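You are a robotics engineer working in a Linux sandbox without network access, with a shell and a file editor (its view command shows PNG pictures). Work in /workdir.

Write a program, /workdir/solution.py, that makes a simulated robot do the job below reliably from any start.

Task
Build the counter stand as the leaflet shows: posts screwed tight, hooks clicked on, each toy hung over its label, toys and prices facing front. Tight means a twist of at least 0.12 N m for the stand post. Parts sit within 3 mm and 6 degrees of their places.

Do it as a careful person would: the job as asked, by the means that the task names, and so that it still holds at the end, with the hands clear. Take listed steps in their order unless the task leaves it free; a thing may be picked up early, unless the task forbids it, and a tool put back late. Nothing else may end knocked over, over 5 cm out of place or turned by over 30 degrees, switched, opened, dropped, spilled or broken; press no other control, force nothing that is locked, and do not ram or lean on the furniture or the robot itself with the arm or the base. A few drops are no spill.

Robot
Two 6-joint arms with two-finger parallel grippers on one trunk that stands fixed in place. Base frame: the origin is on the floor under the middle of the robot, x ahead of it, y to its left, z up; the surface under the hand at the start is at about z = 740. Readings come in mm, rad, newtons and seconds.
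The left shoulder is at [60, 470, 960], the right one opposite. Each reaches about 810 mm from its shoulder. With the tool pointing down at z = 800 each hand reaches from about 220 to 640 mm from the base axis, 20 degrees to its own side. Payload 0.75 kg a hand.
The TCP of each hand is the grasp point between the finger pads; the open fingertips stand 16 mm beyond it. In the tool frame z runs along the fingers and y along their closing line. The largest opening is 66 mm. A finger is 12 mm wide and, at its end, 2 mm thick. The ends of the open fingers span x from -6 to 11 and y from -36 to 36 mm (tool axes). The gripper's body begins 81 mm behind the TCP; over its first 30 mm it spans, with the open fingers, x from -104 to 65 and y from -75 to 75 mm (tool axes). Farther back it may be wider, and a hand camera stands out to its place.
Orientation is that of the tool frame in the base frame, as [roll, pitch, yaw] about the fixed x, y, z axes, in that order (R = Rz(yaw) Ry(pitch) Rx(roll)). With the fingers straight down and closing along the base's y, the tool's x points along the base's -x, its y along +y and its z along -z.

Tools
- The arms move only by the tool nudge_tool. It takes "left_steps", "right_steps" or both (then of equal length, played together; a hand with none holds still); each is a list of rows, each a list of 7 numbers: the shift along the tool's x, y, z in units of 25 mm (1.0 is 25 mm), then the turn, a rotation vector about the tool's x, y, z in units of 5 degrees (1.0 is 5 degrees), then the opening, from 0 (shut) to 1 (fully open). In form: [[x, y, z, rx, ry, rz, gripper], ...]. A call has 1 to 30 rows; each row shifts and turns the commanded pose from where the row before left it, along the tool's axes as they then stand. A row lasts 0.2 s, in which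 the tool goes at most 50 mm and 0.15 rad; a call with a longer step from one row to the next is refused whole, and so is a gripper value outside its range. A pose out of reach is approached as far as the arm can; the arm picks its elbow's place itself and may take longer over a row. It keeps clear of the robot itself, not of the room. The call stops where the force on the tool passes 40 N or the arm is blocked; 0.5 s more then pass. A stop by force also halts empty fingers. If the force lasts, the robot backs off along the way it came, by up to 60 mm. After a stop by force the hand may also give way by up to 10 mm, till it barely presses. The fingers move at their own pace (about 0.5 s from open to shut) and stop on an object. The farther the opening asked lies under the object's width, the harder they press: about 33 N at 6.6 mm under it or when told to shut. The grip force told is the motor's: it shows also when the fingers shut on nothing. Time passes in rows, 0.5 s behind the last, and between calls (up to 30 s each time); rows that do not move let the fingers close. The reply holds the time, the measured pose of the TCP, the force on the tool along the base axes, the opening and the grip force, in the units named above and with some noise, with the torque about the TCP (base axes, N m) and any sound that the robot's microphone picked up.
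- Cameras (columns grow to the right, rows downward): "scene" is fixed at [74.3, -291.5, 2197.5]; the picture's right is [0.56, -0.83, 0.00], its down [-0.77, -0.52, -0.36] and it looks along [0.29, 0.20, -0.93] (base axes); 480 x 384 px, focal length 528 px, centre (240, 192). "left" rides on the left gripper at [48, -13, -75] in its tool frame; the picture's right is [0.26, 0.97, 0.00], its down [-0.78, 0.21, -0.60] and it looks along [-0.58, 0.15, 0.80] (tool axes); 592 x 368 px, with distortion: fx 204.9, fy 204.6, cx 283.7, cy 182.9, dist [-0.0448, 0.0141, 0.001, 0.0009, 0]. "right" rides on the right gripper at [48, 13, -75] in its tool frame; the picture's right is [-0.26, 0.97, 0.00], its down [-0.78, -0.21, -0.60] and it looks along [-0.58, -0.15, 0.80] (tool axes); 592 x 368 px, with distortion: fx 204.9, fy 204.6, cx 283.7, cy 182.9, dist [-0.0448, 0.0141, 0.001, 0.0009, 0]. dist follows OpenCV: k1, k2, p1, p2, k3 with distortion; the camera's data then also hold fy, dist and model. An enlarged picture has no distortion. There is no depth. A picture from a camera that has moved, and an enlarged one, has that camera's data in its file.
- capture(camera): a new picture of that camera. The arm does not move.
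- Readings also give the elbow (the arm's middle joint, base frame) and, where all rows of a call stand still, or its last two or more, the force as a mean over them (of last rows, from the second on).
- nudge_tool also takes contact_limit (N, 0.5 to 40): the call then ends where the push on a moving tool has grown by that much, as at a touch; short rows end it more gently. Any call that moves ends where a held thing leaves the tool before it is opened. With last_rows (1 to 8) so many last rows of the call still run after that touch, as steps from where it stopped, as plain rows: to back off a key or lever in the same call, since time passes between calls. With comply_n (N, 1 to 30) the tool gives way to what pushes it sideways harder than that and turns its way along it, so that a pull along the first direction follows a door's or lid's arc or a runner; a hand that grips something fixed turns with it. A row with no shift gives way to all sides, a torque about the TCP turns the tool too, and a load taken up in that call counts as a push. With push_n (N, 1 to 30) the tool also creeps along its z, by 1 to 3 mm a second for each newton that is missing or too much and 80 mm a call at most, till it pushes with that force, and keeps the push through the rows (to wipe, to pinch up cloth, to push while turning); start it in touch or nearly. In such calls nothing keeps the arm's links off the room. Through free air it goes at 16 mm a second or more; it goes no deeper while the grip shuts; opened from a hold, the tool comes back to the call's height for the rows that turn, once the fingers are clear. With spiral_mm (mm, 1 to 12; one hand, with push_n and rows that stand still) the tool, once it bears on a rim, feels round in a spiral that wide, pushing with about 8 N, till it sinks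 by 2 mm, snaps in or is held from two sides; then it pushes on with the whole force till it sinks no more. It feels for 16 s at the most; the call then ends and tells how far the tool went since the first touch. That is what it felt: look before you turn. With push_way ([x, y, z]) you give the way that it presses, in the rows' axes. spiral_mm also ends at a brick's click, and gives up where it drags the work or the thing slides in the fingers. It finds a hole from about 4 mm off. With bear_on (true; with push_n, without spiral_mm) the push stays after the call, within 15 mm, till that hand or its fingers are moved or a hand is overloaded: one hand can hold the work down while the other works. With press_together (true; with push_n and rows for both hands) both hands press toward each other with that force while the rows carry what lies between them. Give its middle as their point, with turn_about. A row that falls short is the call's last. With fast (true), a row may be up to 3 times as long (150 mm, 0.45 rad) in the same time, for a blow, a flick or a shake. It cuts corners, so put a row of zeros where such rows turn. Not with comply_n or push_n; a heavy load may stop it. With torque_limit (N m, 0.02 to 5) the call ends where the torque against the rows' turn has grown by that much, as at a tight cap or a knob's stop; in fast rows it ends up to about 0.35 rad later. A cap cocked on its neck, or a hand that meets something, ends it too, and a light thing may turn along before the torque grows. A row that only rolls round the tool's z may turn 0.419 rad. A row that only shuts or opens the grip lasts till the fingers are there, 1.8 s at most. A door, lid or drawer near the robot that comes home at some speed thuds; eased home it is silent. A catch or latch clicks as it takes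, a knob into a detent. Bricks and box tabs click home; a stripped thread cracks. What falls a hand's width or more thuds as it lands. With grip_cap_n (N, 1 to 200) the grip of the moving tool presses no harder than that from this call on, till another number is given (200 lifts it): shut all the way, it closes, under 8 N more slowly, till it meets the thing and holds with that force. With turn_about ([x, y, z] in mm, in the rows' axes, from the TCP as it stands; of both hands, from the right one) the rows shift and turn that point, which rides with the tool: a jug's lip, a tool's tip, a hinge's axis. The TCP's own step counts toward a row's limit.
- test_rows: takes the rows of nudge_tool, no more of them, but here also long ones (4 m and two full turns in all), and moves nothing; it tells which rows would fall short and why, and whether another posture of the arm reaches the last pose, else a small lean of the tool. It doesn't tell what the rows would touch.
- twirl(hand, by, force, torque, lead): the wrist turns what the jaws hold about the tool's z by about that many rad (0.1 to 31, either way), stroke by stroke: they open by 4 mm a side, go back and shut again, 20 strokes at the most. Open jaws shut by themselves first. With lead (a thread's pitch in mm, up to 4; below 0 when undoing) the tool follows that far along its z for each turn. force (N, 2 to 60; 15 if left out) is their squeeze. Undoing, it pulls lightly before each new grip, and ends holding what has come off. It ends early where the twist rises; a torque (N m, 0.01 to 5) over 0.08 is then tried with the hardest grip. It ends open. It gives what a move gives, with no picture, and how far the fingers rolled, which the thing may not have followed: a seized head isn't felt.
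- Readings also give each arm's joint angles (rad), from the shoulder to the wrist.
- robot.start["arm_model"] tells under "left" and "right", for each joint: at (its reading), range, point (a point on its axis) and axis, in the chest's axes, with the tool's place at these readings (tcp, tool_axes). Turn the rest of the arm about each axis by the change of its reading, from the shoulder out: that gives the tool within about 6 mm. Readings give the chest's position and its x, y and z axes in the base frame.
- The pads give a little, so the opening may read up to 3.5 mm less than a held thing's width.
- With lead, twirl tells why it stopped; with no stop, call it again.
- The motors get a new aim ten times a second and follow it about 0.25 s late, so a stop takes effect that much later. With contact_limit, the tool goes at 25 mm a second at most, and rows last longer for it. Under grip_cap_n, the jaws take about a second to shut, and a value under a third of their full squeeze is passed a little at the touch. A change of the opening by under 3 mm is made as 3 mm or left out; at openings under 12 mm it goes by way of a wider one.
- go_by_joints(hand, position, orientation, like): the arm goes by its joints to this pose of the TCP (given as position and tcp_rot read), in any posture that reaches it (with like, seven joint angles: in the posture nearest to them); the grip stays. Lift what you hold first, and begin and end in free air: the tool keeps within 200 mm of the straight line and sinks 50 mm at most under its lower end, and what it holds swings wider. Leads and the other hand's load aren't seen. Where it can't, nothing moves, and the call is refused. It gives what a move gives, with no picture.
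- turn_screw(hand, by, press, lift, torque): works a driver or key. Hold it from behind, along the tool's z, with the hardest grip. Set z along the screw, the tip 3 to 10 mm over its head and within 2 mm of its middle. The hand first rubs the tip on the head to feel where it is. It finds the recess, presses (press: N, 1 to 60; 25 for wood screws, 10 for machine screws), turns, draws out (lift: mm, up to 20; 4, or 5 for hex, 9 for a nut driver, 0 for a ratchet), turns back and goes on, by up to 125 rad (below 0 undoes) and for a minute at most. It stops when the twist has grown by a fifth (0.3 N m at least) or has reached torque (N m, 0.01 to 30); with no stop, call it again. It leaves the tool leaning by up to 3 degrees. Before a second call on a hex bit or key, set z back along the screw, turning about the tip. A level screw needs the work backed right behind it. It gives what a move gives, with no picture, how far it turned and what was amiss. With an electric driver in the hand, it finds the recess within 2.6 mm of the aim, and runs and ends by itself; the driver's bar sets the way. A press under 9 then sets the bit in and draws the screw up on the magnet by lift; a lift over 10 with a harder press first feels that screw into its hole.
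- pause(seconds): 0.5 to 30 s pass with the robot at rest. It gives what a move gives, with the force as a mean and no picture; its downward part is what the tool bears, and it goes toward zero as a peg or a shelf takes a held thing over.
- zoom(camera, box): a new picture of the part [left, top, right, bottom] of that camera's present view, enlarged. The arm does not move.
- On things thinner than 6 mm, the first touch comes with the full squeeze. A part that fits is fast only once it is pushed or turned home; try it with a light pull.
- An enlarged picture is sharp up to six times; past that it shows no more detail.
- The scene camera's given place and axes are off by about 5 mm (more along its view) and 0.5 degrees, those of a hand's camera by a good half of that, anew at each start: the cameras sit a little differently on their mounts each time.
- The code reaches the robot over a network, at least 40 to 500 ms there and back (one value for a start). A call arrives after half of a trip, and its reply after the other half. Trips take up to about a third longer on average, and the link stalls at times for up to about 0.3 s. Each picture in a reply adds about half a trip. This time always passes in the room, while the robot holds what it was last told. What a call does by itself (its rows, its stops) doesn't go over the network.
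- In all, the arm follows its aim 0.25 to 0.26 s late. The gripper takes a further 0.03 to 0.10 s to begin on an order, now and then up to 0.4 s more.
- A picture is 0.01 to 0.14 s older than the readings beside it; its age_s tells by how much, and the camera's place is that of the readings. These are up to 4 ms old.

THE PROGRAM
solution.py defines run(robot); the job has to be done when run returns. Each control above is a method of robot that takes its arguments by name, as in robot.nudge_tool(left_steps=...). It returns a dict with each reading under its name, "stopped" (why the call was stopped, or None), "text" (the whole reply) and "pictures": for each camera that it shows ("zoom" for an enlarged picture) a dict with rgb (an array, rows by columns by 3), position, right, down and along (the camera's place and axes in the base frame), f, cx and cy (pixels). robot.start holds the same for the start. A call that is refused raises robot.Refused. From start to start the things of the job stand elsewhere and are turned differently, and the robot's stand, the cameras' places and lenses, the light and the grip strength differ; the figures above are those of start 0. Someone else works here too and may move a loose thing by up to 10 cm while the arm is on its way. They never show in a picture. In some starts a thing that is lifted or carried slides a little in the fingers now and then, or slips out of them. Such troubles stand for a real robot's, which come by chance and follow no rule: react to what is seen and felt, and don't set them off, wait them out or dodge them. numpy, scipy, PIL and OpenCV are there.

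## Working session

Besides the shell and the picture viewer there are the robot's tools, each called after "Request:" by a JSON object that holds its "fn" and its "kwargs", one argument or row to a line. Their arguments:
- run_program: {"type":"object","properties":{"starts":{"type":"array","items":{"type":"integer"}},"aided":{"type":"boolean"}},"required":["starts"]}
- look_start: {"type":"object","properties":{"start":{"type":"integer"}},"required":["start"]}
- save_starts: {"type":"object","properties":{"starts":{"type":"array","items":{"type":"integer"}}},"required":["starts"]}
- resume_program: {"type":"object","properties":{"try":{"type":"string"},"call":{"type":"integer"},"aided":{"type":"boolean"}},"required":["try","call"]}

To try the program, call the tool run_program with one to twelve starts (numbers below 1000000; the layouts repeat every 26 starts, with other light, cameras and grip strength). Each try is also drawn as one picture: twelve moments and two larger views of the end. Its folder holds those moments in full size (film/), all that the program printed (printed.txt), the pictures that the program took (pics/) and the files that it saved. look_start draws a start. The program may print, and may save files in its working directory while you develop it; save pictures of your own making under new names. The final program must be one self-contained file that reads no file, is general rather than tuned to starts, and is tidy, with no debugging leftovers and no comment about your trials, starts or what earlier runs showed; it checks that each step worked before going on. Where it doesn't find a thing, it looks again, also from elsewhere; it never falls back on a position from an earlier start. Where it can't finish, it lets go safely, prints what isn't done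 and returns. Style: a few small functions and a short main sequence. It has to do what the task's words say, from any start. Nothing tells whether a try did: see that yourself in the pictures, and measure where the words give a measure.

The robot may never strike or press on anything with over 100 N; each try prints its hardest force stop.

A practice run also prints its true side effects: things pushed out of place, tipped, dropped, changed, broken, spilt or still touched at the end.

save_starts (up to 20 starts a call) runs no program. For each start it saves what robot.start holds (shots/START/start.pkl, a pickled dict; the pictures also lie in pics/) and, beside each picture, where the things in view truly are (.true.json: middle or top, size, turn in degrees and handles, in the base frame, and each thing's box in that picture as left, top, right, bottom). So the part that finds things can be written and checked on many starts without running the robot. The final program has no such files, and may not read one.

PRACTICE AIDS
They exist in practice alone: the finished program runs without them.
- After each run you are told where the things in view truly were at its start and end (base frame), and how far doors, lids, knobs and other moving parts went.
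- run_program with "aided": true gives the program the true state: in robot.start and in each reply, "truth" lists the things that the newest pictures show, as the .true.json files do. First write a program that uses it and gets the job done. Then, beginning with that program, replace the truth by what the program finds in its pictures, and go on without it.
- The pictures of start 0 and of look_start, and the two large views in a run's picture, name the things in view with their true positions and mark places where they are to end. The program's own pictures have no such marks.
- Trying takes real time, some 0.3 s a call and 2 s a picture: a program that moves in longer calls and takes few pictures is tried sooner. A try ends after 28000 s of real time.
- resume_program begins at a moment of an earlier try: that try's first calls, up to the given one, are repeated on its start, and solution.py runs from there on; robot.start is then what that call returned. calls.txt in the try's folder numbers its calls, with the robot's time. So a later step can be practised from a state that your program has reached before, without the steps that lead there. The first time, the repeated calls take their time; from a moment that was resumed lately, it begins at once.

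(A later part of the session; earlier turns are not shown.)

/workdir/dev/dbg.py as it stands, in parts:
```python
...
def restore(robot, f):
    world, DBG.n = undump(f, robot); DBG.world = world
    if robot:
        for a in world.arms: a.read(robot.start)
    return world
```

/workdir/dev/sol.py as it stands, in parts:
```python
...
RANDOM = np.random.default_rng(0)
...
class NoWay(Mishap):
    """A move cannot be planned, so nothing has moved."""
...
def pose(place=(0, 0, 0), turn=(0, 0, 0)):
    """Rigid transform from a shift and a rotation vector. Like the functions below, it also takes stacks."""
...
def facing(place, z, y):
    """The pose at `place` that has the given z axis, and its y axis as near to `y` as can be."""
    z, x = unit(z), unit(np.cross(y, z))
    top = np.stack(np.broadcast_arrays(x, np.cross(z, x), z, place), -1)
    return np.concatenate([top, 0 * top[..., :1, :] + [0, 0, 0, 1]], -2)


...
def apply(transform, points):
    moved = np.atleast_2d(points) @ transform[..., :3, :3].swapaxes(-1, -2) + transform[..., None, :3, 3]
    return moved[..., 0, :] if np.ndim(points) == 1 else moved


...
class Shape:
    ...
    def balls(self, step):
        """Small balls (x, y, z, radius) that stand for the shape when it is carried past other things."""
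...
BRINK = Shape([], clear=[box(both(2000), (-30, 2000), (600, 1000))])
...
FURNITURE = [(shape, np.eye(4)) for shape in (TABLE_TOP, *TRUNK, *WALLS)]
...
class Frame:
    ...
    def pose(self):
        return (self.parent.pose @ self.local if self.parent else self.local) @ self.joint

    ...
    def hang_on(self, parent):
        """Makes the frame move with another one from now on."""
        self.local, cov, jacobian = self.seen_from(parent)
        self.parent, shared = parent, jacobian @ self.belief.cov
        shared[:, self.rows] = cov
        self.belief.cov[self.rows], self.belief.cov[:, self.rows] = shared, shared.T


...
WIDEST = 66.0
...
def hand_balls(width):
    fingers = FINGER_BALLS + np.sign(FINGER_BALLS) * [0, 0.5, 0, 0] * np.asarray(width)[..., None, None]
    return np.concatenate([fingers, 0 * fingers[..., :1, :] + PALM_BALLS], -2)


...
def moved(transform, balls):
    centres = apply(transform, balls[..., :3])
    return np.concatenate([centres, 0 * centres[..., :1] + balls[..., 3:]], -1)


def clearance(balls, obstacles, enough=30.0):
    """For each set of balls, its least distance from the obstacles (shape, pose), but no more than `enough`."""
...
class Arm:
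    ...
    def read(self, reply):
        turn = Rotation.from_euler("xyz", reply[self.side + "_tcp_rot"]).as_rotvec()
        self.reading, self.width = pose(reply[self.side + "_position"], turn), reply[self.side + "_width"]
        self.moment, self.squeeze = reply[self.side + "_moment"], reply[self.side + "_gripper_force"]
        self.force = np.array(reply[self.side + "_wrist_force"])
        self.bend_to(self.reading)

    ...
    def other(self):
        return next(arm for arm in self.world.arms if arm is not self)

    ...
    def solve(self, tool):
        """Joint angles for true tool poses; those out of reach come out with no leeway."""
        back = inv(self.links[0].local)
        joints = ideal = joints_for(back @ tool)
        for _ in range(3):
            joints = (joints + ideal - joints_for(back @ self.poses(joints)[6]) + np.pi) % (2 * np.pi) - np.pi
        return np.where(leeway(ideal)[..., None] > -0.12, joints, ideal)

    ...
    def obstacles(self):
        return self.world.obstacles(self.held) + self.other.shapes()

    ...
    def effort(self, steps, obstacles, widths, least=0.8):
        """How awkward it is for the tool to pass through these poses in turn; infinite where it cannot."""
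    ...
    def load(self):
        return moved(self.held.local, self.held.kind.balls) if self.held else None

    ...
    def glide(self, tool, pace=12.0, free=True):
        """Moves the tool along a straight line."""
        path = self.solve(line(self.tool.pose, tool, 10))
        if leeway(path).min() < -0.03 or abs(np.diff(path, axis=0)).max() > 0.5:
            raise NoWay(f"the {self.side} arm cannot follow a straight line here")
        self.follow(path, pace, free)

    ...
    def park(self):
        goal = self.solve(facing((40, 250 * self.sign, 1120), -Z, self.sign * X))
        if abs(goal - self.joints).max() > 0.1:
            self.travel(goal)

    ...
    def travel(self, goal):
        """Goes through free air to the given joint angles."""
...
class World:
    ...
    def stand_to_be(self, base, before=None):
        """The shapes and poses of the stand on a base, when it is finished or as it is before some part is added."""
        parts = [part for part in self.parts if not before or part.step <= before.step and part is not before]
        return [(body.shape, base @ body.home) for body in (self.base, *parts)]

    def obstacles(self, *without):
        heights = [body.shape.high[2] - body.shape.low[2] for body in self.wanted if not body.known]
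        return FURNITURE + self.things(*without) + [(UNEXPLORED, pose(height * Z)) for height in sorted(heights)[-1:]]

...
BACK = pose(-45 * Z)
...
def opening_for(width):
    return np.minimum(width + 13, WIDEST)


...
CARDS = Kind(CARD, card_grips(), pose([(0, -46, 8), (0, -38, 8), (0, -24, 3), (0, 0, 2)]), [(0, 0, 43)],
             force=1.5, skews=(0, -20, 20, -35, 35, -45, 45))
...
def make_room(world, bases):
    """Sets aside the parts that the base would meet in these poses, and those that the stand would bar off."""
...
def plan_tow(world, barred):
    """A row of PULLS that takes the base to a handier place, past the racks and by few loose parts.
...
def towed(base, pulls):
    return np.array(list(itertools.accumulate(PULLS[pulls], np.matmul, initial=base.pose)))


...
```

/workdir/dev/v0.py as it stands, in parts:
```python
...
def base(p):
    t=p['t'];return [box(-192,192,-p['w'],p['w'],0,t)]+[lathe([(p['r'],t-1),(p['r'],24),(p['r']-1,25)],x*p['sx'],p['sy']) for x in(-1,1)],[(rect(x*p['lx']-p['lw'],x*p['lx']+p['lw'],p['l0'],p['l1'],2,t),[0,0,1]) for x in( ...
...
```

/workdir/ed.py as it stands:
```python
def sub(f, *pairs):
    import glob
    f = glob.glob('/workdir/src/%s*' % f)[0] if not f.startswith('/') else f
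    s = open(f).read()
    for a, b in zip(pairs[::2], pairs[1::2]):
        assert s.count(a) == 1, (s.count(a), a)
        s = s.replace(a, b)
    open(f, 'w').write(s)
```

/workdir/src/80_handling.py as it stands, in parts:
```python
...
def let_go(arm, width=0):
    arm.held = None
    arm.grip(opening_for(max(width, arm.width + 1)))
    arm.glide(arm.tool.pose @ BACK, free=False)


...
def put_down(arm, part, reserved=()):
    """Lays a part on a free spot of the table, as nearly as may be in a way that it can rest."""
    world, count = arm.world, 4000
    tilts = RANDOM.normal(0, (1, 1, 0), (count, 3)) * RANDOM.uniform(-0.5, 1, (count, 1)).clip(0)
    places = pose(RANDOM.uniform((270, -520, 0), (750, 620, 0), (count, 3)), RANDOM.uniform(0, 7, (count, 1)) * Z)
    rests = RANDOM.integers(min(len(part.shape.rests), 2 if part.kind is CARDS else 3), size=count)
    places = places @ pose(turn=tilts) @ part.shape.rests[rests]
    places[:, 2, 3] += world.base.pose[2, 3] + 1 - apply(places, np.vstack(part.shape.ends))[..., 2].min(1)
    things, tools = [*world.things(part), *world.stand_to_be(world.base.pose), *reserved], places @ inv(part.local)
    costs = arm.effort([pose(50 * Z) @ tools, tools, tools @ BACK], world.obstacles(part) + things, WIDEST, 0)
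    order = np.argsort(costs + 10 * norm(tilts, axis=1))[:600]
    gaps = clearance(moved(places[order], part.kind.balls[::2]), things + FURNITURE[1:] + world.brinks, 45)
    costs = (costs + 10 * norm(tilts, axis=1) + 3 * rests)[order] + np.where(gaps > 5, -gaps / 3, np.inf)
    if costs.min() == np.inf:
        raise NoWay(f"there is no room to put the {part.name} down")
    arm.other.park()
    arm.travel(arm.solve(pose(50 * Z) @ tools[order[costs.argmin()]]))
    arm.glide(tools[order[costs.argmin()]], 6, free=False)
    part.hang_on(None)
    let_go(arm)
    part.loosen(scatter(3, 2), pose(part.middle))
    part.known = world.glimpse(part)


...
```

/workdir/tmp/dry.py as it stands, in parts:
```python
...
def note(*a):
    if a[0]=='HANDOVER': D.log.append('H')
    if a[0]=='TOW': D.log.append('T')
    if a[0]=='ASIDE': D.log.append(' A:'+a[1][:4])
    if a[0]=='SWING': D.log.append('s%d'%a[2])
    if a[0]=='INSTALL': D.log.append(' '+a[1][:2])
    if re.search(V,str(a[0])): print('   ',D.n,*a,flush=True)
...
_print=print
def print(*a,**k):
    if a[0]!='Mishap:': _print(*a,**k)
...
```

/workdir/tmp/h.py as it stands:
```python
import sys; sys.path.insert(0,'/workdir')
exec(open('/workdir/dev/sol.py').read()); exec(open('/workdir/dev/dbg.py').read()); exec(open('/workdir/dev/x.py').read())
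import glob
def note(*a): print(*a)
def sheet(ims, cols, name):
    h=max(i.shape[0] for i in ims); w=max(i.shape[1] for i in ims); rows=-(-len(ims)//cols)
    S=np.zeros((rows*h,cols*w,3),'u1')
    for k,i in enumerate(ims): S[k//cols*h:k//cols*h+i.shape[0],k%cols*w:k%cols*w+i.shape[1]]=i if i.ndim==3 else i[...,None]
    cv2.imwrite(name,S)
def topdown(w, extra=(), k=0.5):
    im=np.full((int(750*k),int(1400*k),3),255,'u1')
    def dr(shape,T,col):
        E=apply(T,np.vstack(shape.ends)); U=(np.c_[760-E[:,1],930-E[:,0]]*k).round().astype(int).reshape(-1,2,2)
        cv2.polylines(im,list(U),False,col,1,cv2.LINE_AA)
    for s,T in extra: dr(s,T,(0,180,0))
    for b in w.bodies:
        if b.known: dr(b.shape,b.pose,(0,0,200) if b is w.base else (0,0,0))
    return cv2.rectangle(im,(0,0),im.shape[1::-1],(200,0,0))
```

```bash
cd /workdir && cat src/60* src/65*; cat dry; cat build.py
```

```text
# ------------------------------------------------------------------------------------------------------- the world

class World:
    """The robot and all that is known about the table."""

    def __init__(self, robot):
        self.robot, self.belief, self.heard = robot, Belief(), ""
        self.base, self.parts, self.bodies, self.brinks, self.wanted = None, [], [], [], set()
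        self.arms = [Arm(self, side) for side in ("left", "right")]
        self.scene = Camera(self.belief, "scene", robot.start["pictures"]["scene"])

    def call(self, control, **arguments):
        try:
            reply = getattr(self.robot, control)(**arguments)
        except self.robot.Refused as refusal:
            raise Mishap(str(refusal)) from refusal
        if "left_position" in reply:
            self.heard += reply["text"]
            for arm in self.arms:
                arm.read(reply)
        return reply

    @property
    def stand(self):
        """The base and the parts that sit on it."""
        return [self.base, *(part for part in self.parts if part.parent is part.host)]

    @property
    def loose_parts(self):
        return [part for part in self.parts if part.known and not part.parent]

    def things(self, *without):
        return [(body.shape, body.pose) for body in self.bodies if body.known and body not in without]

    def stand_to_be(self, base, before=None):
        """The shapes and poses of the stand on a base, when it is finished or as it is before some part is added."""
        parts = [part for part in self.parts if not before or part.step <= before.step and part is not before]
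        return [(body.shape, base @ body.home) for body in (self.base, *parts)]

    def obstacles(self, *without):
        heights = [body.shape.high[2] - body.shape.low[2] for body in self.wanted if not body.known]
        return FURNITURE + self.things(*without) + [(UNEXPLORED, pose(height * Z)) for height in sorted(heights)[-1:]]

    def screens(self, camera, *without):
        arms = [part for arm in self.arms for part in arm.shapes() if arm is not camera.arm or part[0] is not PALM]
        return [(shape, np.eye(4)) for shape in TRUNK] + self.things(*without) + arms

    def snap(self, camera, centre, radius):
        """An enlarged picture of what lies within `radius` of `centre`."""
        seen = apply(inv(camera.pose), centre)
        depth = max(seen[2], 10)
        share = np.clip(radius * camera.focal * norm(seen) / depth ** 2 / camera.size[1], 1 / 12, 1 / 2)
        half = camera.size * share
        return self.zoom(camera, np.clip(seen[:2] / depth * camera.focal + camera.centre, half, camera.size - half), half)

    def zoom(self, camera, pixel, half):
        data = self.call("zoom", camera=camera.name, box=np.r_[pixel - half, pixel + half].tolist())["pictures"]["zoom"]
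        if camera.arm:
            camera.arm.bend_to(camera_pose(data) @ inv(camera.told))
        return Picture(data)

    def match(self, camera, picture, body):
        """Fits a body to a fresh picture. Returns the fit, what may hide the body, and the news for the filter."""
        expected, cov, jacobian = body.seen_from(camera)
        about, back = adjoint(pose(body.shape.middle)), inv(camera.pose)
        cov = 1.5 * cov + about @ scatter(0.7, 0.25) @ about.T
        screens = [(KNUCKLES, body.pose)] if body.shape is FINGERTIPS else self.screens(camera, body)
        screens = [(shape, back @ placed) for shape, placed in screens]
        fit = picture.fit(body.shape, expected, cov, screens)
        return fit, screens, (jacobian, fit.weight, (fit.weight + inv(cov)) @ twist_of(inv(expected) @ fit.pose))

    def measure(self, camera, picture, body, least=0.5):
        """Takes in a body's pose and returns how much of its outline shows; 0 if it is not where it should be."""
        fit, screens, news = self.match(camera, picture, body)
        if fit.share < least or fit.surprise > 30:
            return 0
        self.belief.update(*news)
        body.read_print(picture, fit.pose, screens)
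        return fit.share

    def look(self, camera, centre, radius, *bodies):
        picture = self.snap(camera, centre, radius)
        return [self.measure(camera, picture, body) for body in bodies]

    def glimpse(self, body):
        """Whether any camera, from where it is, sees the body where it should be."""
        cameras = [camera for camera in (self.scene, *(arm.camera for arm in self.arms)) if camera.covers(body.middle)]
        return any(self.measure(camera, self.snap(camera, body.middle, body.shape.radius + 20), body, 0.58)
                   for camera in cameras)

    def holder(self, part):
        return next((arm for arm in self.arms if arm.held is part), None)

    def free_arm(self, place):
        """The empty arm that is nearest to a place."""
        return min(self.arms, key=lambda arm: (arm.held is not None, norm(arm.shoulder[:3, 3] - place)))

    def lookouts(self, arm, spots, wanted, distance, kept_free):
        """Yields joint angles at which an arm's camera sees the spots, from about that direction and distance."""
        centre, count = spots.mean(0), 2000
        ways = unit(unit(wanted) + RANDOM.normal(0, 1, (count, 3)) * RANDOM.random((count, 1)))
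        distances = distance * np.exp(RANDOM.normal(0.15, 0.35, count))
        eyes, aside = centre + ways * distances[:, None], RANDOM.normal(-0.38 * X, (0.06, 0.13, 0), (count, 3))
        cameras = facing(eyes, -ways, RANDOM.normal(0, 1, (count, 3))) @ pose(turn=aside)
        joints = arm.solve(cameras @ inv(arm.camera.local))
        costs = 3 * norm(ways - unit(wanted), axis=1) + 2 * abs(np.log(distances / distance))
        order = np.argsort(costs + 0.4 * norm(joints - arm.joints, axis=1))
        order, obstacles = order[leeway(joints[order]) > 0.05], arm.obstacles()
        screens = [part for part in obstacles if part[0].distance(apply(inv(part[1]), spots)).min() > 7]
        for some in map(np.array, itertools.batched(order, 20)):
            for k in some[arm.room(joints[some], [*obstacles, *kept_free], WIDEST) > 28]:
                if hidden(spots, eyes[k], screens).mean() < 0.25:
                    yield joints[k]

    def view(self, arm, spots, wanted, distance, kept_free=()):
        for joints in itertools.islice(self.lookouts(arm, np.atleast_2d(spots), wanted, distance, kept_free), 3):
            with contextlib.suppress(NoWay):
                arm.travel(joints)
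                return arm.open_to(WIDEST)
        raise NoWay(f"the {arm.side} camera finds no place to look from")
# -------------------------------------------------------------------------------------------- searching the table

WORKPLACE = (200, -580), (830, 700)


def tiles(low, high, side):
    """The middles of tiles, at most so wide, that cover a stretch of the table."""
    return box(*(np.linspace(a, b, 1 + 2 * int(np.ceil((b - a) / side)))[1::2] for a, b in zip(low, high)), [TABLE])


class PlanView(Picture):
    """A stretch of the table as a camera would see it looking straight down, stitched at 1 mm a pixel."""

    def __init__(self, world, camera, low, high):
        self.pose, self.stretch = facing(camera.pose[:3, 3], -Z, -X), (low, high)
        low, high = np.subtract(low, (50, 130)), np.add(high, 130)
        size = (high - low)[::-1].astype(int)
        on_table = np.array([[0, -1, high[0]], [-1, 0, high[1]], [0, 0, TABLE], [0, 0, 1]])
        total = np.zeros((*size[::-1], 4), "f4")
        for spot in filter(camera.covers, tiles(low, high, 320)):
            picture = world.snap(camera, spot, 230)
            weight = np.outer(*(np.hanning(count) for count in picture.size[::-1]))[..., None] ** 2
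            lens = np.r_[np.c_[np.eye(2) * picture.focal, picture.centre], [Z]]
            total += cv2.warpPerspective(np.dstack([picture.rgb * weight, weight]).astype("f4"),
                                         lens @ inv(camera.pose)[:3] @ on_table, size,
                                         flags=cv2.WARP_INVERSE_MAP | cv2.INTER_LINEAR)
        x, y, z = np.r_[high, TABLE] - self.pose[:3, 3]
        super().__init__({"rgb": (total[..., :3] / (total[..., 3:] + 1e-20)).astype("u1"), "f": -z, "cx": y + 0.5,
                          "cy": x + 0.5})
        self.taken = self.covered(world.screens(camera, *world.bodies)) | (total[..., 3] == 0)
        outline = high - self.find_table()[:, 0, ::-1]
        self.brinks = [(BRINK, facing((-a * c, -b * c, 0), Z, (a, b, 0))) for a, b, c in ConvexHull(outline).equations]
        for thing in world.things():
            self.explain(*thing)

    def find_table(self):
        """Takes the commonest colour for the table's. Returns the table's outline, beyond which nothing counts."""
        colour = np.log(cv2.GaussianBlur(self.rgb.astype("f4"), (0, 0), 0.8) + 8)
        shade = colour.mean(2)
        chroma = colour - shade[..., None]
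        sample = RANDOM.choice(chroma[~self.taken], 1000)
        alike = norm(sample[:, None] - sample, axis=2) < 0.05
        self.tint = 1.41 * norm(chroma - sample[alike[alike.sum(1).argmax()]].mean(0), axis=2)
        table = (self.tint < 0.09) & ~self.taken
        table = cv2.erode((table & (shade > np.median(shade[table]) - 0.45)).astype("u1"), np.ones((7, 7)))
        outline = cv2.convexHull(cv2.findNonZero(table))
        self.taken |= cv2.fillConvexPoly(table, outline, 1) == 0
        return outline

    def covered(self, screens):
        """Which pixels the screens (shape, pose in the room) take up."""
        pixels = np.dstack(np.meshgrid(*((np.arange(n // 4) + 0.5) * n / (n // 4) - 0.5 for n in self.size)))
        points = apply(self.pose, np.insert(np.vstack(pixels) - self.centre, 2, self.focal, 1))
        mask = hidden(points, self.pose[:3, 3], screens, 4).reshape(pixels.shape[:2])
        return cv2.resize(mask.astype("f4"), self.size) > 0.4

    def likeness(self, shape):
        return (0.5 + np.minimum(self.tint - shape.tint[0], shape.tint[1] - self.tint) / 0.08).clip(0, 1)

    def explain(self, shape, placed):
        """Marks the pixels of a known thing, but not pale things that lie on a rack."""
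        covered = self.covered([(shape, placed)])
        inner = cv2.erode(covered.astype("u1"), np.ones((17, 17))) * (shape in RACKS)
        self.taken |= covered & (self.tint > np.where(inner, WARM[0], PALE[0]))

    def evidence(self, shape, scale):
        """The edge maps, followed by a map of what may be the shape and one of what may be something else."""
        inside = 255 * self.likeness(shape)
        layers = np.dstack([inside, 255 - inside, 0 * inside]).astype("u1")
        layers[self.taken] = 110, 230, 255
        layers = cv2.resize(layers, None, fx=1 / scale, fy=1 / scale, interpolation=cv2.INTER_AREA)
        inside, outside, _ = cv2.split(cv2.dilate(layers, np.ones((3, 3))))
        return np.r_[np.where(layers[..., 2] > 200, self.edges(scale) // 2 + 60, self.edges(scale)), [inside, outside]]

    def rate(self, windows, scale, shape, placed):
        """(score, pose) by the edges on a shape's outline and the colours on both sides of it."""
        eye = inv(placed)[:3, 3]
        points, ways = shape.outline(eye, 130 if scale > 1 else 250)
        beside = points + unit(np.cross(ways, points - eye)) * np.resize([-6, 1.4, 6, -1.4], (len(points), 1))
        on = shape.hides(2 * beside - eye, eye, 0)
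        score, placed = self.slide(windows, scale, placed, (points, self.directions(placed, points, ways)),
                                   (beside[on], -2), (beside[~on], -1))
        return score * min(0.45 + 2 * on.mean(), 1), placed

    def proposals(self, shape):
        """(score, pose in the view) of the shape in each way that it can rest, at its best place in each tile."""
        scale, results = int(np.clip(shape.radius / 40, 2, 6)), []
        maps = self.evidence(shape, scale)
        for rest in shape.rests:
            corners = apply(rest, np.vstack(shape.ends))
            side = np.clip(7 * scale * (self.focal / corners[:, 2].max() - 1), 50, 220)
            circle = 2 * np.pi / (len(shape.turns) if rest[2, 2] > 0.99 else 1)
            yaws = np.arange(0, circle, 2.5 * scale / norm(corners[:, :2], axis=1).max())
            windows = windows_on(maps, int(side / 2 / scale) + 2)
            results += [self.rate(windows, scale, shape, placed) for placed in
                        np.vstack(inv(self.pose) @ pose(tiles(*self.stretch, side), yaws[:, None, None] * Z) @ rest)]
        return sorted(results, key=lambda result: -result[0])

    def candidates(self, body, things, least):
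        """Yields, for one place after another, the poses in which a body like this one may lie there."""
        shape, eye, back = body.shape, self.pose[:3, 3], inv(self.pose)
        left = [(1, back @ placed @ slot) for rack, placed in things for slot in STOWED.get((rack, shape), ())]
        left += self.proposals(shape)
        screens = [(CARD, back @ pose(6 * Z) @ placed) for thing, placed in things if thing is CARD]
        for _ in range(20):
            if not left or left[0][0] < least:
                return
            places = self.project(apply(np.array([placed for _, placed in left]), shape.middle))
            near, best, poses = norm(places - places[0], axis=1) < shape.radius / 2.5, left[0][0], []
            for score, placed in itertools.compress(left, near):
                if score > 0.8 * best and len(poses) < 6 and all(shape.mismatch(placed, other) > 0.4 for other in poses):
                    poses.append(placed)
            stowed = best == 1
            left = left[1:] if stowed else list(itertools.compress(left, ~near))
            for _ in range(0 if stowed else 2):
                poses = [self.fit(shape, placed, body.doubt(self.pose @ placed, eye), screens).pose for placed in poses]
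            windows = windows_on(self.evidence(shape, 1), 5 if stowed else 1)
            scores = [self.rate(windows, 1, shape, placed)[0] for placed in poses]
            note('CAND', body.name, round(best, 2), np.round(scores, 2), apply(self.pose @ poses[0], shape.middle).round())  # DEV
            if max(scores) > (0.25 if stowed else least):
                yield [self.pose @ poses[k] for k in np.argsort(scores)[::-1]]


def confirm(world, body, poses, eye):
    """Looks closely, from two sides, whether a body lies in one of these poses."""
    shape, centre = body.shape, apply(poses[0], body.shape.middle)
    arm = world.free_arm(centre)
    arm.other.park()

    def merit(placed):
        body.put(None, placed, body.doubt(placed, eye))
        return world.match(arm.camera, picture, body)[0].merit

    body.looks, placed, shares = Body.looks, poses[0], []
    homeward, across = unit((arm.shoulder[:3, 3] - centre) * [1, 1, 0]), -arm.sign * Y
    while np.count_nonzero(shares) < 2:
        normal = placed[:3, np.argmin(shape.high - shape.low)]
        across = -across if abs(normal[2]) > 0.8 else -np.sign(normal @ across) * unit(normal * [1, 1, 0])
        spots = (centre + apply(placed, box(*zip(shape.low, shape.high)))) / 2
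        world.view(arm, spots, 0.4 * homeward + 1.4 * across + 2 * Z + normal[2] * normal, 150 + shape.radius)
        picture = world.snap(arm.camera, centre, shape.radius + 30)
        if not shares:
            placed = max(poses, key=merit) if len(poses) > 1 else placed
            body.put(None, placed, body.doubt(placed, eye))
        shares.append(world.measure(arm.camera, picture, body, 0.55 if shape is PRICE else 0.5))
        if shares.count(0) > len(shares) / 2:
            return False
    printed = {CARD: body.looks.any(), PRICE: body.looks.max() > 0.55 or abs(normal[2]) * sum(shares) > 1.7}.get(shape, True)
    twin = any(other.known and other.shape is shape and norm(other.middle - body.middle) < 8 for other in world.bodies)
    return printed and not twin and apply(body.pose, np.vstack(shape.ends))[:, 2].min() > TABLE - 10


def clear_view(world):
    """Takes the arms out of the scene camera's view of the table."""
    for arm in world.arms:
        arm.park()
    for arm in world.arms:
        with contextlib.suppress(NoWay):
            arm.duck(world.scene.pose[:3, 3], tiles(*WORKPLACE, 50))


def plan_views(world, near):
    """Yields views of the table: the scene camera's, and then those of the hands, beginning near a place."""
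    clear_view(world)
    view = PlanView(world, world.scene, *WORKPLACE)
    world.brinks = view.brinks
    yield view
    for spot in sorted(tiles(*WORKPLACE, 330), key=lambda spot: norm(spot - near)):
        arm = world.free_arm(spot)
        arm.other.park()
        with contextlib.suppress(NoWay):
            world.view(arm, spot, (-0.3, 0, 1), 430)
            yield PlanView(world, arm.camera, spot[:2] - 190, spot[:2] + 190)


def spot_in(world, view, bodies, least):
    """Looks in a plan view for some bodies of the same shape."""
    for poses in view.candidates(bodies[0], world.things(), least):
        with contextlib.suppress(NoWay):
            bodies[0].known = confirm(world, bodies[0], poses, view.pose[:3, 3])
        note('CONFIRM', bodies[0].name, bodies[0].known, bodies[0].middle)  # DEV
        if bodies[0].known:
            view.explain(bodies[0].shape, bodies.pop(0).pose)
        if not bodies:
            return


def find(world, bodies):
    """Searches the table for the bodies. Till they are found, the hands keep higher than they may stand."""
    for body in bodies:
        body.known = False
    world.wanted.update(bodies)
    try:
        for view in plan_views(world, bodies[0].middle):
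            keep_plan(world, view)  # DEV
            for least, shape in itertools.product((0.53, 0.34), dict.fromkeys(body.shape for body in bodies)):
                if missing := [body for body in bodies if body.shape is shape and not body.known]:
                    spot_in(world, view, missing, least - 0.15 if shape in (LEAFLET, BAR, *RACKS) else least)
            if all(body.known for body in bodies):
                return True
        return False
    finally:
        world.wanted -= set(bodies)


def locate(world, body):
    """Makes sure where a body is that may have moved."""
    body.loosen(scatter((3, 3, 0), (0, 0, 1)), pose(body.middle))
    if not (body.known and world.glimpse(body) or find(world, [body])):
        raise Mishap(f"the {body.name} is nowhere to be seen")


def calibrate(world, distance, ways):
    """Lets each hand look at the base from these directions, and at its own fingertips."""
    base = world.base
    for arm in world.arms:
        arm.other.park()
        for way in ways:
            with contextlib.suppress(NoWay):
                world.view(arm, apply(base.pose, box(both(100), both(40), [30])), np.multiply(way, [1, arm.sign, 1]), distance)
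                world.look(arm.camera, base.middle, 70 + 0.4 * distance, base)
        world.measure(arm.camera, world.snap(arm.camera, arm.tool.pose[:3, 3], 45), arm.tips, 0.4)
    clear_view(world)
    world.look(world.scene, base.middle, 220, base)
#!/bin/bash
cd /workdir; export OMP_NUM_THREADS=1 OPENBLAS_NUM_THREADS=1; rm -f tmp/route_*.pkl
printf '%s\n' "$@" | xargs -P2 -I{} sh -c 'python tmp/dry.py {} > tmp/d_{}.txt 2>&1'
for s in "$@"; do if grep -q Traceback tmp/d_$s.txt; then echo $s; tail -4 tmp/d_$s.txt; break; fi; cat tmp/d_$s.txt; done | sed -E 's/^ +[0-9]+ MISHAP(.*) \[[-0-9.np(), float]*\]$/  M\1/' | uniq -c | sed -E 's/^ +1 //' | cut -c1-${W:-250}
import glob,sys
parts=[open(f).read().rstrip('\n') for f in sorted(glob.glob('/workdir/src/*.py'))]
code='\n\n\n'.join(parts)+'\n'
open('/workdir/dev/sol.py','w').write(code)
extra=''.join('\n\n'+open('/workdir/dev/'+f+'.py').read() for f in sys.argv[1:])
open('/workdir/solution.py','w').write(code+extra)
```

```bash
cd /workdir && (timeout 560 ./dry 12 17 19 0 1 2 > /tmp/dryA.txt 2>&1 & timeout 560 ./dry 3 4 5 6 7 8 9 10 11 13 > /tmp/dryB.txt 2>&1; wait); cut -c1-220 /tmp/dryA.txt | tail -60; cut -c1-220 /tmp/dryB.txt | tail -60
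```

```text
      4   M no hand gets at the base
12 [541.  59.] -18 -> [519.  72.] -84 1130 calls 243s  A:toy TTTTTTTTTTTTTTTTTTT pos35s13 pos20s9 baH hoH hoH ho ho to toHH to toH pr pr pr pr heH NOT DONE []
  M no hand gets at the hook
  M there is no room to put the toy card down
      ROUTE left ['reach_for', 'tow', 'attempt'] toy card [-12.4  -6.6] [0.38 0.46] [['CARD'], ['TABLE_TOP', 'BASE']] [[40.0, 250.0, 1120.0], [376.0, 31.0, 813.0]]
  M no clear way for the left arm
      ROUTE left ['reach_for', 'tow', 'attempt'] toy card [-12.4  -6.6] [0.38 0.46] [['CARD'], ['TABLE_TOP', 'BASE']] [[40.0, 250.0, 1120.0], [376.0, 31.0, 813.0]]
  M no clear way for the left arm
      ROUTE left ['reach_for', 'tow', 'attempt'] toy card [-12.4  -6.6] [0.38 0.62] [['CARD'], ['TABLE_TOP', 'BASE']] [[40.0, 250.0, 1120.0], [492.0, 318.0, 813.0]]
  M no clear way for the left arm
      ROUTE left ['reach_for', 'tow', 'attempt'] toy card [-12.4  -6.6] [0.38 0.62] [['CARD'], ['TABLE_TOP', 'BASE']] [[40.0, 250.0, 1120.0], [492.0, 318.0, 813.0]]
  M no clear way for the left arm
      4   M the toy card cannot be handed over
      3   M no hand gets at the toy card
17 [539. 126.] 90 -> [476. 156.] 67 704 calls 125s  A:head A:bar A:pric A:toy  A:hookT A:toy T A:hookTTTT toH toH toH toH pos34s14 pos35s5 ba ho ho hoH hoH toH to to to NOT DONE ['toy card', 'toy card', 'toy card', 'pric
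19 [528.   8.] 87 -> [494.  22.] -77 1178 calls 205s T A:head A:bar A:toy TTTTTTTTTTT pos36s15 poHs23s11 baH hoH ho ho hoH toHH toHH toH toH prH pr pr pr he NOT DONE []
0 [602. 137.] -90 -> [476.  21.] -103 976 calls 104s  A:bar A:hookTTTT pos31s13 pos36s16 baH hoH ho ho hoH toHH to toH to prH pr pr pr he NOT DONE []
No hand gets at the foot of a post, so it may not be quite tight.
  M the right camera finds no place to look from
1 [552.  34.] -80 -> [530.  79.] -82 912 calls 60s  pos31s1 poHs18s6 baH baH hoH hoH ho ho to to toHH toH prH prH pr prT he NOT DONE []
2 [513.  26.] -100 -> [496.  72.] -89 936 calls 53s  pos27s12 pos32s13 baH hoH ho ho ho toHH toHH toH toH prH pr pr prT he NOT DONE []
      2   M no hand gets at the toy card
3 [465. 138.] -90 -> [465. 138.] -90 939 calls 80s  pos36s17 pos22s8 ba hoH hoH ho hoH to toHH to to toH toH prH prH pr pr he NOT DONE []
4 [493.  -8.] -100 -> [493.  -8.] -100 875 calls 72s  pos26s12 poHs36s15 ba hoH ho ho ho toHH to to toH prH pr pr pr he NOT DONE []
5 [529.  48.] -90 -> [510.  49.] -83 964 calls 78s  pos30s12 poHs24s9 baH hoH ho hoH ho to toHH toH toH prH prH pr prT he NOT DONE []
6 [534.  49.] -90 -> [511.  50.] -82 933 calls 71s  pos30s12 poHs23s9 baH hoH ho ho ho to toHH toH toH prH pr pr prT he NOT DONE []
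7 [479.  61.] -90 -> [479.  61.] -90 896 calls 73s  pos36s15 pos28s12 baH hoH ho ho ho to toHH toH toH prH pr pr pr he NOT DONE []
8 [555.  34.] -96 -> [506.  40.] -79 954 calls 71s  pos22s10 poHs24s8 baH hoH hoH ho ho to toHH toH toH prH pr pr prT he NOT DONE []
9 [533.  46.] -90 -> [513.  57.] -82 962 calls 76s  pos31s13 poHs23s8 baH hoH hoH ho ho to toHH toH toH prH prH pr prT he NOT DONE []
10 [516.  30.] -86 -> [505.  35.] -82 937 calls 75s  A:pric pos32s14 poHs24s10 baH hoH ho ho ho to toHH toH toH prH pr pr prT he NOT DONE []
11 [490.  97.] -90 -> [490.  97.] -90 916 calls 75s  pos36s17 pos24s10 ba hoH hoH ho ho toHH toHH to toH prH pr pr pr he NOT DONE []
No hand gets at the foot of a post, so it may not be quite tight.
13 [550. -32.] -88 -> [495.  -4.] -100 862 calls 70s  pos23s0 poHs27s7 baH hoH ho ho ho to to toH toH pr pr pr prTT he NOT DONE []
```

```bash
cd /workdir && timeout 560 ./dry 15 16 18 20 21 23 24 25; cat tmp/dry.py
```

```text
15 [546. 148.] -95 -> [521. 118.] -89 946 calls 29s  pos31s13 pos15s5 baH hoH hoH ho ho to to toHH toH prH prH pr prT he NOT DONE []
16 [567.  49.] -94 -> [522.  63.] -78 980 calls 30s  pos23s9 poHs20s8 baH hoH hoH ho ho to toHH toH toH prH prH pr prT he NOT DONE []
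18 [477. -73.] -92 -> [477. -73.] -92 859 calls 27s  pos28s12 poHs36s11 ba ho ho ho ho toH to toH toH prH pr pr pr he NOT DONE []
20 [574.  32.] -89 -> [532.  73.] -80 995 calls 32s  pos24s10 poHs18s7 baH hoH hoH ho ho to toHH toH toH prH prH pr prTT he NOT DONE []
21 [535. -47.] -90 -> [510. -39.] -98 978 calls 32s  pos23s9 poHs30s12 baH hoH ho ho ho toHH toH toH toH prH pr pr prHHT he NOT DONE []
23 [544.  35.] -92 -> [510.  42.] -79 965 calls 31s  pos26s11 poHs24s10 baH hoH ho hoHH hoH to to toH toH prH prH pr prT he NOT DONE []
24 [467. 104.] -89 -> [467. 104.] -89 841 calls 28s  pos36s17 pos25s8 ba hoH hoH ho ho to to to to pr prH pr pr he NOT DONE []
25 [496.  71.] -87 -> [496.  71.] -87 915 calls 30s  pos23s15 pos24s7 ba hoH ho ho ho to toHH toH toH prH prH pr pr he NOT DONE []
# offline dry run with perfect execution: dry.py STATEFILE...
exec(open('/workdir/tmp/h.py').read())
import time
V=os.environ.get('V','MISHAP')
import re
class D: n=0; hand=0; tow=0; log=[]
def note(*a):
    if a[0]=='HANDOVER': D.log.append('H')
    if a[0]=='TOW': D.log.append('T')
    if a[0]=='ASIDE': D.log.append(' A:'+a[1][:4])
    if a[0]=='SWING': D.log.append('s%d'%a[2])
    if a[0]=='INSTALL': D.log.append(' '+a[1][:2])
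    if re.search(V,str(a[0])): print('   ',D.n,*a,flush=True)
def checkpoint(*a): pass
def _follow(s,path,*a,**k):
    D.n+=1; s.joints=s.goal=np.array(path[-1])
    for link,bend in zip(s.links,bends(s.joints)): link.joint=bend
Arm.follow=_follow
def _grip(s,o):
    D.n+=1; s.opening=float(o); s.width=s.opening if o else sys._getframe(1).f_locals.get('width',0)*1.0
    s.moment=[0,0,.1]; s.squeeze=float(os.environ.get('SQ',22))
Arm.grip=_grip
def _look(s,c,ce,r,*b): D.n+=1; return [1]*len(b)
World.look=_look; World.glimpse=lambda s,b:_look(s,0,0,0,b); World.call=lambda *a,**k:None; World.snap=lambda *a:None; World.measure=lambda *a:1
def find(w,bodies):
    D.n+=25
    for b in bodies: b.known=True
    return True
Frame.loosen=lambda *a:None
def _press(s,*a): s.world.heard+='snap'
Arm.press=_press
_route=Arm.route
def _r(s,g):
    try: return _route(s,g)
    except NoWay:
        e=np.array([s.joints,g]); o=s.world.obstacles(s); nm={id(v):k for k,v in _named().items()}
        near=[[nm.get(id(x[0])) for x in o if s.room(q,[x],load=s.load())<20] for q in e]
        print('      ROUTE',s.side,[sys._getframe(k).f_code.co_name for k in (2,3,4)],s.held and s.held.name,s.room(e,o,load=s.load()),leeway(e),near,s.poses(e)[6][:,:3,3].round().tolist()); dump((s.world,s,g),'/workdir/tmp/route_%s_%d.pkl'%(f,D.n)); raise
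Arm.route=_r
_print=print
def print(*a,**k):
    if a[0]!='Mishap:': _print(*a,**k)
if __name__=='__main__':
  for f in sys.argv[1:]:
    w=restore(None,f if '/' in f else '/workdir/tmp/seen/%s.pkl'%f); D.n=0; D.log=[]; t=time.time()
    for p,st in zip(w.parts,[2,2,3,4,4,4,4,5,5,6,6,7,7,7,7,8]): p.turned=0; p.step=st; p.home=p.host.home@p.seat
    if not hasattr(w,'brinks'): w.brinks=[(BRINK, facing((-a * c, -b * c, 0), Z, (a, b, 0))) for a, b, c in pickle.load(open('/workdir/tmp/brinks.pkl','rb')).get(int(f),[])]
    a=topdown(w); b0=w.base.pose
    build(w)
    print(f,b0[:2,3].round(),round(turn_of(b0)[2]/DEG),'->',w.base.pose[:2,3].round(),round(turn_of(w.base.pose)[2]/DEG),D.n,'calls %.0fs'%(time.time()-t),''.join(D.log),'NOT DONE',[p.name for p in w.parts if not p.done],flush=True)
    cv2.imwrite('/workdir/tmp/dry_%s.png'%f.split('/')[-1],np.hstack([a,topdown(w)]))
```

View /workdir/tmp/dry_17.png

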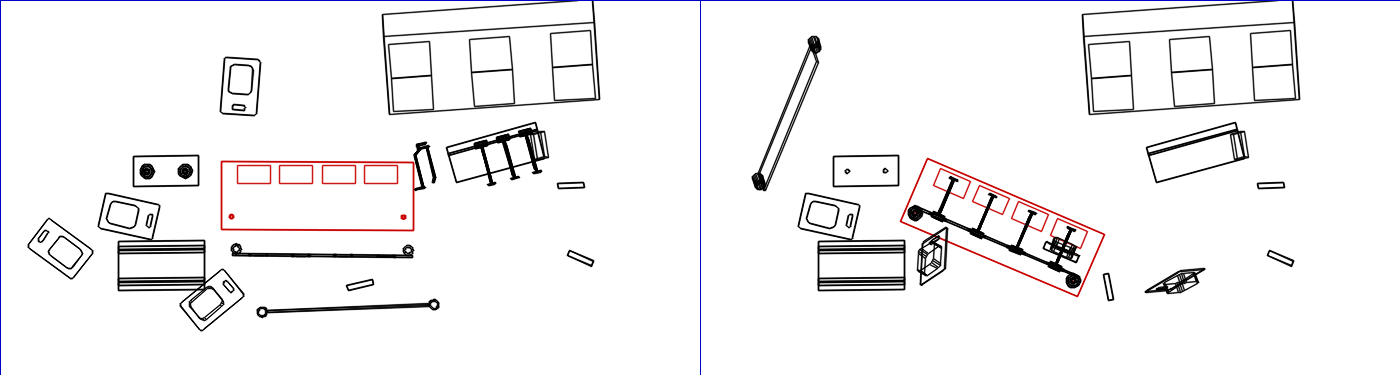

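```bash
cd /workdir && cat > tmp/t14.py <<'E'
import sys
sys.argv=['x']
exec(open('/workdir/tmp/dry.py').read().split("if __name__")[0])
_pd=put_down
def put_down(arm,part,reserved=()):
    world, count = arm.world, 4000
    tilts = RANDOM.normal(0, (1, 1, 0), (count, 3)) * RANDOM.uniform(-0.5, 1, (count, 1)).clip(0)
    places = pose(RANDOM.uniform((270, -520, 0), (750, 620, 0), (count, 3)), RANDOM.uniform(0, 7, (count, 1)) * Z)
    rests = RANDOM.integers(min(len(part.shape.rests), 2 if part.kind is CARDS else 3), size=count)
    places = places @ pose(turn=tilts) @ part.shape.rests[rests]
    places[:, 2, 3] += world.base.pose[2, 3] + 1 - apply(places, np.vstack(part.shape.ends))[..., 2].min(1)
    things, tools = [*world.things(part), *world.stand_to_be(world.base.pose), *reserved], places @ inv(part.local)
    t=time.time()
    costs = arm.effort([pose(50 * Z) @ tools, tools, tools @ BACK], world.obstacles(part) + things, WIDEST, 0)
    t1=time.time()
    gaps = clearance(moved(places, part.kind.balls[::2]), things + FURNITURE[1:] + world.brinks, 45)
    g0 = clearance(moved(places, part.kind.balls[::2]), things + FURNITURE[1:], 45)
    _print('PD',part.name,arm.side,np.isfinite(costs).sum(),(gaps>5).sum(),(g0>5).sum(),(np.isfinite(costs)&(gaps>5)).sum(),(np.isfinite(costs)&(g0>5)).sum(),round(t1-t,1),round((time.time()-t1)/2,1))
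    return _pd(arm,part,reserved)
for f in ['17','19','12']:
    w=restore(None,'/workdir/tmp/seen/%s.pkl'%f)
    for p,st in zip(w.parts,[2,2,3,4,4,4,4,5,5,6,6,7,7,7,7,8]): p.turned=0; p.step=st; p.home=p.host.home@p.seat
    w.brinks=[(BRINK, facing((-a * c, -b * c, 0), Z, (a, b, 0))) for a, b, c in pickle.load(open('/workdir/tmp/brinks.pkl','rb')).get(int(f),[])]
    pulls=plan_tow(w,[]); print(f,len(pulls))
    make_room(w,towed(w.base,pulls))
E
OMP_NUM_THREADS=1 python tmp/t14.py; grep -n "BRINK\|FURNITURE\|TABLE_TOP" src/20*
```

```text
17 43
PD header left 407 265 595 13 51 0.6 1.9
PD bar left 200 221 546 8 30 0.9 2.8
PD price holder left 57 1139 1457 13 30 1.4 0.5
PD toy card left 36 530 935 3 5 1.0 1.4
    58 MISHAP no hand gets at the hook [15.6, 65.9]
19 86
12 17
PD toy card left 51 1023 1074 31 31 0.4 0.9
151:BRINK = Shape([], clear=[box(both(2000), (-30, 2000), (600, 1000))])
152:TABLE_TOP = Shape([box((-500, 1500), both(1500), (600, TABLE))])
154:FURNITURE = [(shape, np.eye(4)) for shape in (TABLE_TOP, *TRUNK, *WALLS)]
```

```bash
cd /workdir && python - <<'E'
from ed import sub
s=open('src/80_handling.py').read()
a=s.index('def put_down'); b=s.index('    part.hang_on(None)\n    let_go(arm)\n    part.loosen')
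new='''def resting_poses(arm, part, count):
    """Random poses on the table, with their costs, in which a held part nearly rests and the hand stays above it."""
    tilts = RANDOM.normal(0, (1, 1, 0), (800, 3)) * RANDOM.uniform(-0.1, 1, (800, 1)).clip(0)
    rests = RANDOM.integers(min(len(part.shape.rests), 2 if part.kind is CARDS else 3), size=len(tilts))
    places, costs = pose(turn=tilts) @ part.shape.rests[rests], 10 * norm(tilts, axis=1) + 3 * rests
    places[:, 2, 3] += arm.world.base.pose[2, 3] + 1 - apply(places, np.vstack(part.shape.ends))[..., 2].min(1)
    costs[clearance(moved(places @ inv(part.local), hand_balls(opening_for(arm.width + 8))), FURNITURE[:1]) < 0] = np.inf
    chosen = RANDOM.choice(np.argsort(costs)[:20], count)
    spots = pose(RANDOM.uniform((230, -520, 0), (750, 620, 0), (count, 3)), RANDOM.uniform(0, 7, (count, 1)) * Z)
    return spots @ places[chosen], costs[chosen]


def put_down(arm, part, reserved=()):
    """Lays a part on a free spot of the table."""
    world, (places, costs) = arm.world, resting_poses(arm, part, 3000)
    things, tools = [*world.things(part), *world.stand_to_be(world.base.pose), *reserved], places @ inv(part.local)
    costs += arm.effort([pose(50 * Z) @ tools, tools, tools @ BACK], FURNITURE + things, opening_for(arm.width + 8), 0)
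    order = np.argsort(costs)[:800]
    gaps = clearance(moved(places[order], part.kind.balls[::2]), things + FURNITURE[1:] + world.brinks, 45)
    costs = costs[order] + np.where(gaps > 5, -gaps / 3, np.inf)
    if costs.min() == np.inf:
        raise NoWay(f"there is no room to put the {part.name} down")
    note('DOWN', part.name, np.isfinite(costs).sum(), costs.min().round(1), gaps[costs.argmin()].round(), places[order[costs.argmin()], :3, 3].round(), places[order[costs.argmin()], 2, :3].round(2))  # DEV
    arm.other.park()
    arm.travel(arm.solve(pose(50 * Z) @ tools[order[costs.argmin()]]))
    arm.glide(tools[order[costs.argmin()]], 6, free=False)
'''
open('src/80_handling.py','w').write(s[:a]+new+s[b:])
E
python build.py dbg x e1; V='MISHAP|DOWN' ./dry 17 19 12 0
```

```text
    9 DOWN header 4 -9.4 32 [623. 611. 741.] [0. 0. 1.]
  M there is no room to put the bar down
    33 DOWN price holder 35 -9.1 30 [567. 582. 741.] [0. 0. 1.]
    49 DOWN toy card 8 -2.4 28 [ 444. -175.  782.] [0.23 0.87 0.44]
  M no hand gets at the hook
    77 DOWN hook 156 -10.5 45 [ 452. -304.  753.] [1.   0.05 0.  ]
  M no hand gets at the base
      7   M the left arm cannot follow a straight line here
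17 [539. 126.] 90 -> [498.  74.] -73 718 calls 67s  A:head A:bar A:pric A:toy  A:hookT A:hookTTTTTTTTTTTTTT pos16s8 pos9s7 ba ba ba ba ba ba ba NOT DONE ['bar', 'hook', 'hook', 'hook', 'hook', 'toy card', 'toy card', 'toy card', 'toy card', 'price ho
    23 DOWN header 26 -11.7 36 [477. 607. 741.] [0. 0. 1.]
    38 DOWN bar 11 -4.5 20 [ 391. -383.  741.] [0. 0. 1.]
    54 DOWN toy card 30 -6.1 45 [683. 482. 773.] [0.47 0.88 0.08]
19 [528.   8.] 87 -> [477.  32.] -79 1145 calls 87s T A:head A:bar A:toy TTTTTTTTTTT pos36s16 pos26s11 baH hoH ho ho hoH toHH toH toH toH prH pr pr pr he NOT DONE []
    9 DOWN toy card 57 -10.2 45 [513. 610. 774.] [-0.36  0.92  0.16]
      4   M no hand gets at the base
12 [541.  59.] -18 -> [519.  72.] -83 1130 calls 124s  A:toy TTTTTTTTTTTTTTTTTTT pos36s14 pos20s8 baH hoH hoH ho ho to toHH to toH pr pr pr pr heH NOT DONE []
    9 DOWN bar 4 -9.1 35 [554. 617. 741.] [0. 0. 1.]
    24 DOWN hook 202 -10.9 45 [ 490. -439.  753.] [1.   0.05 0.  ]
0 [602. 137.] -90 -> [476.  21.] -103 975 calls 55s  A:bar A:hookTTTT pos31s13 pos36s16 baH hoH ho ho hoH toHH to toH to prH pr pr pr he NOT DONE []
```

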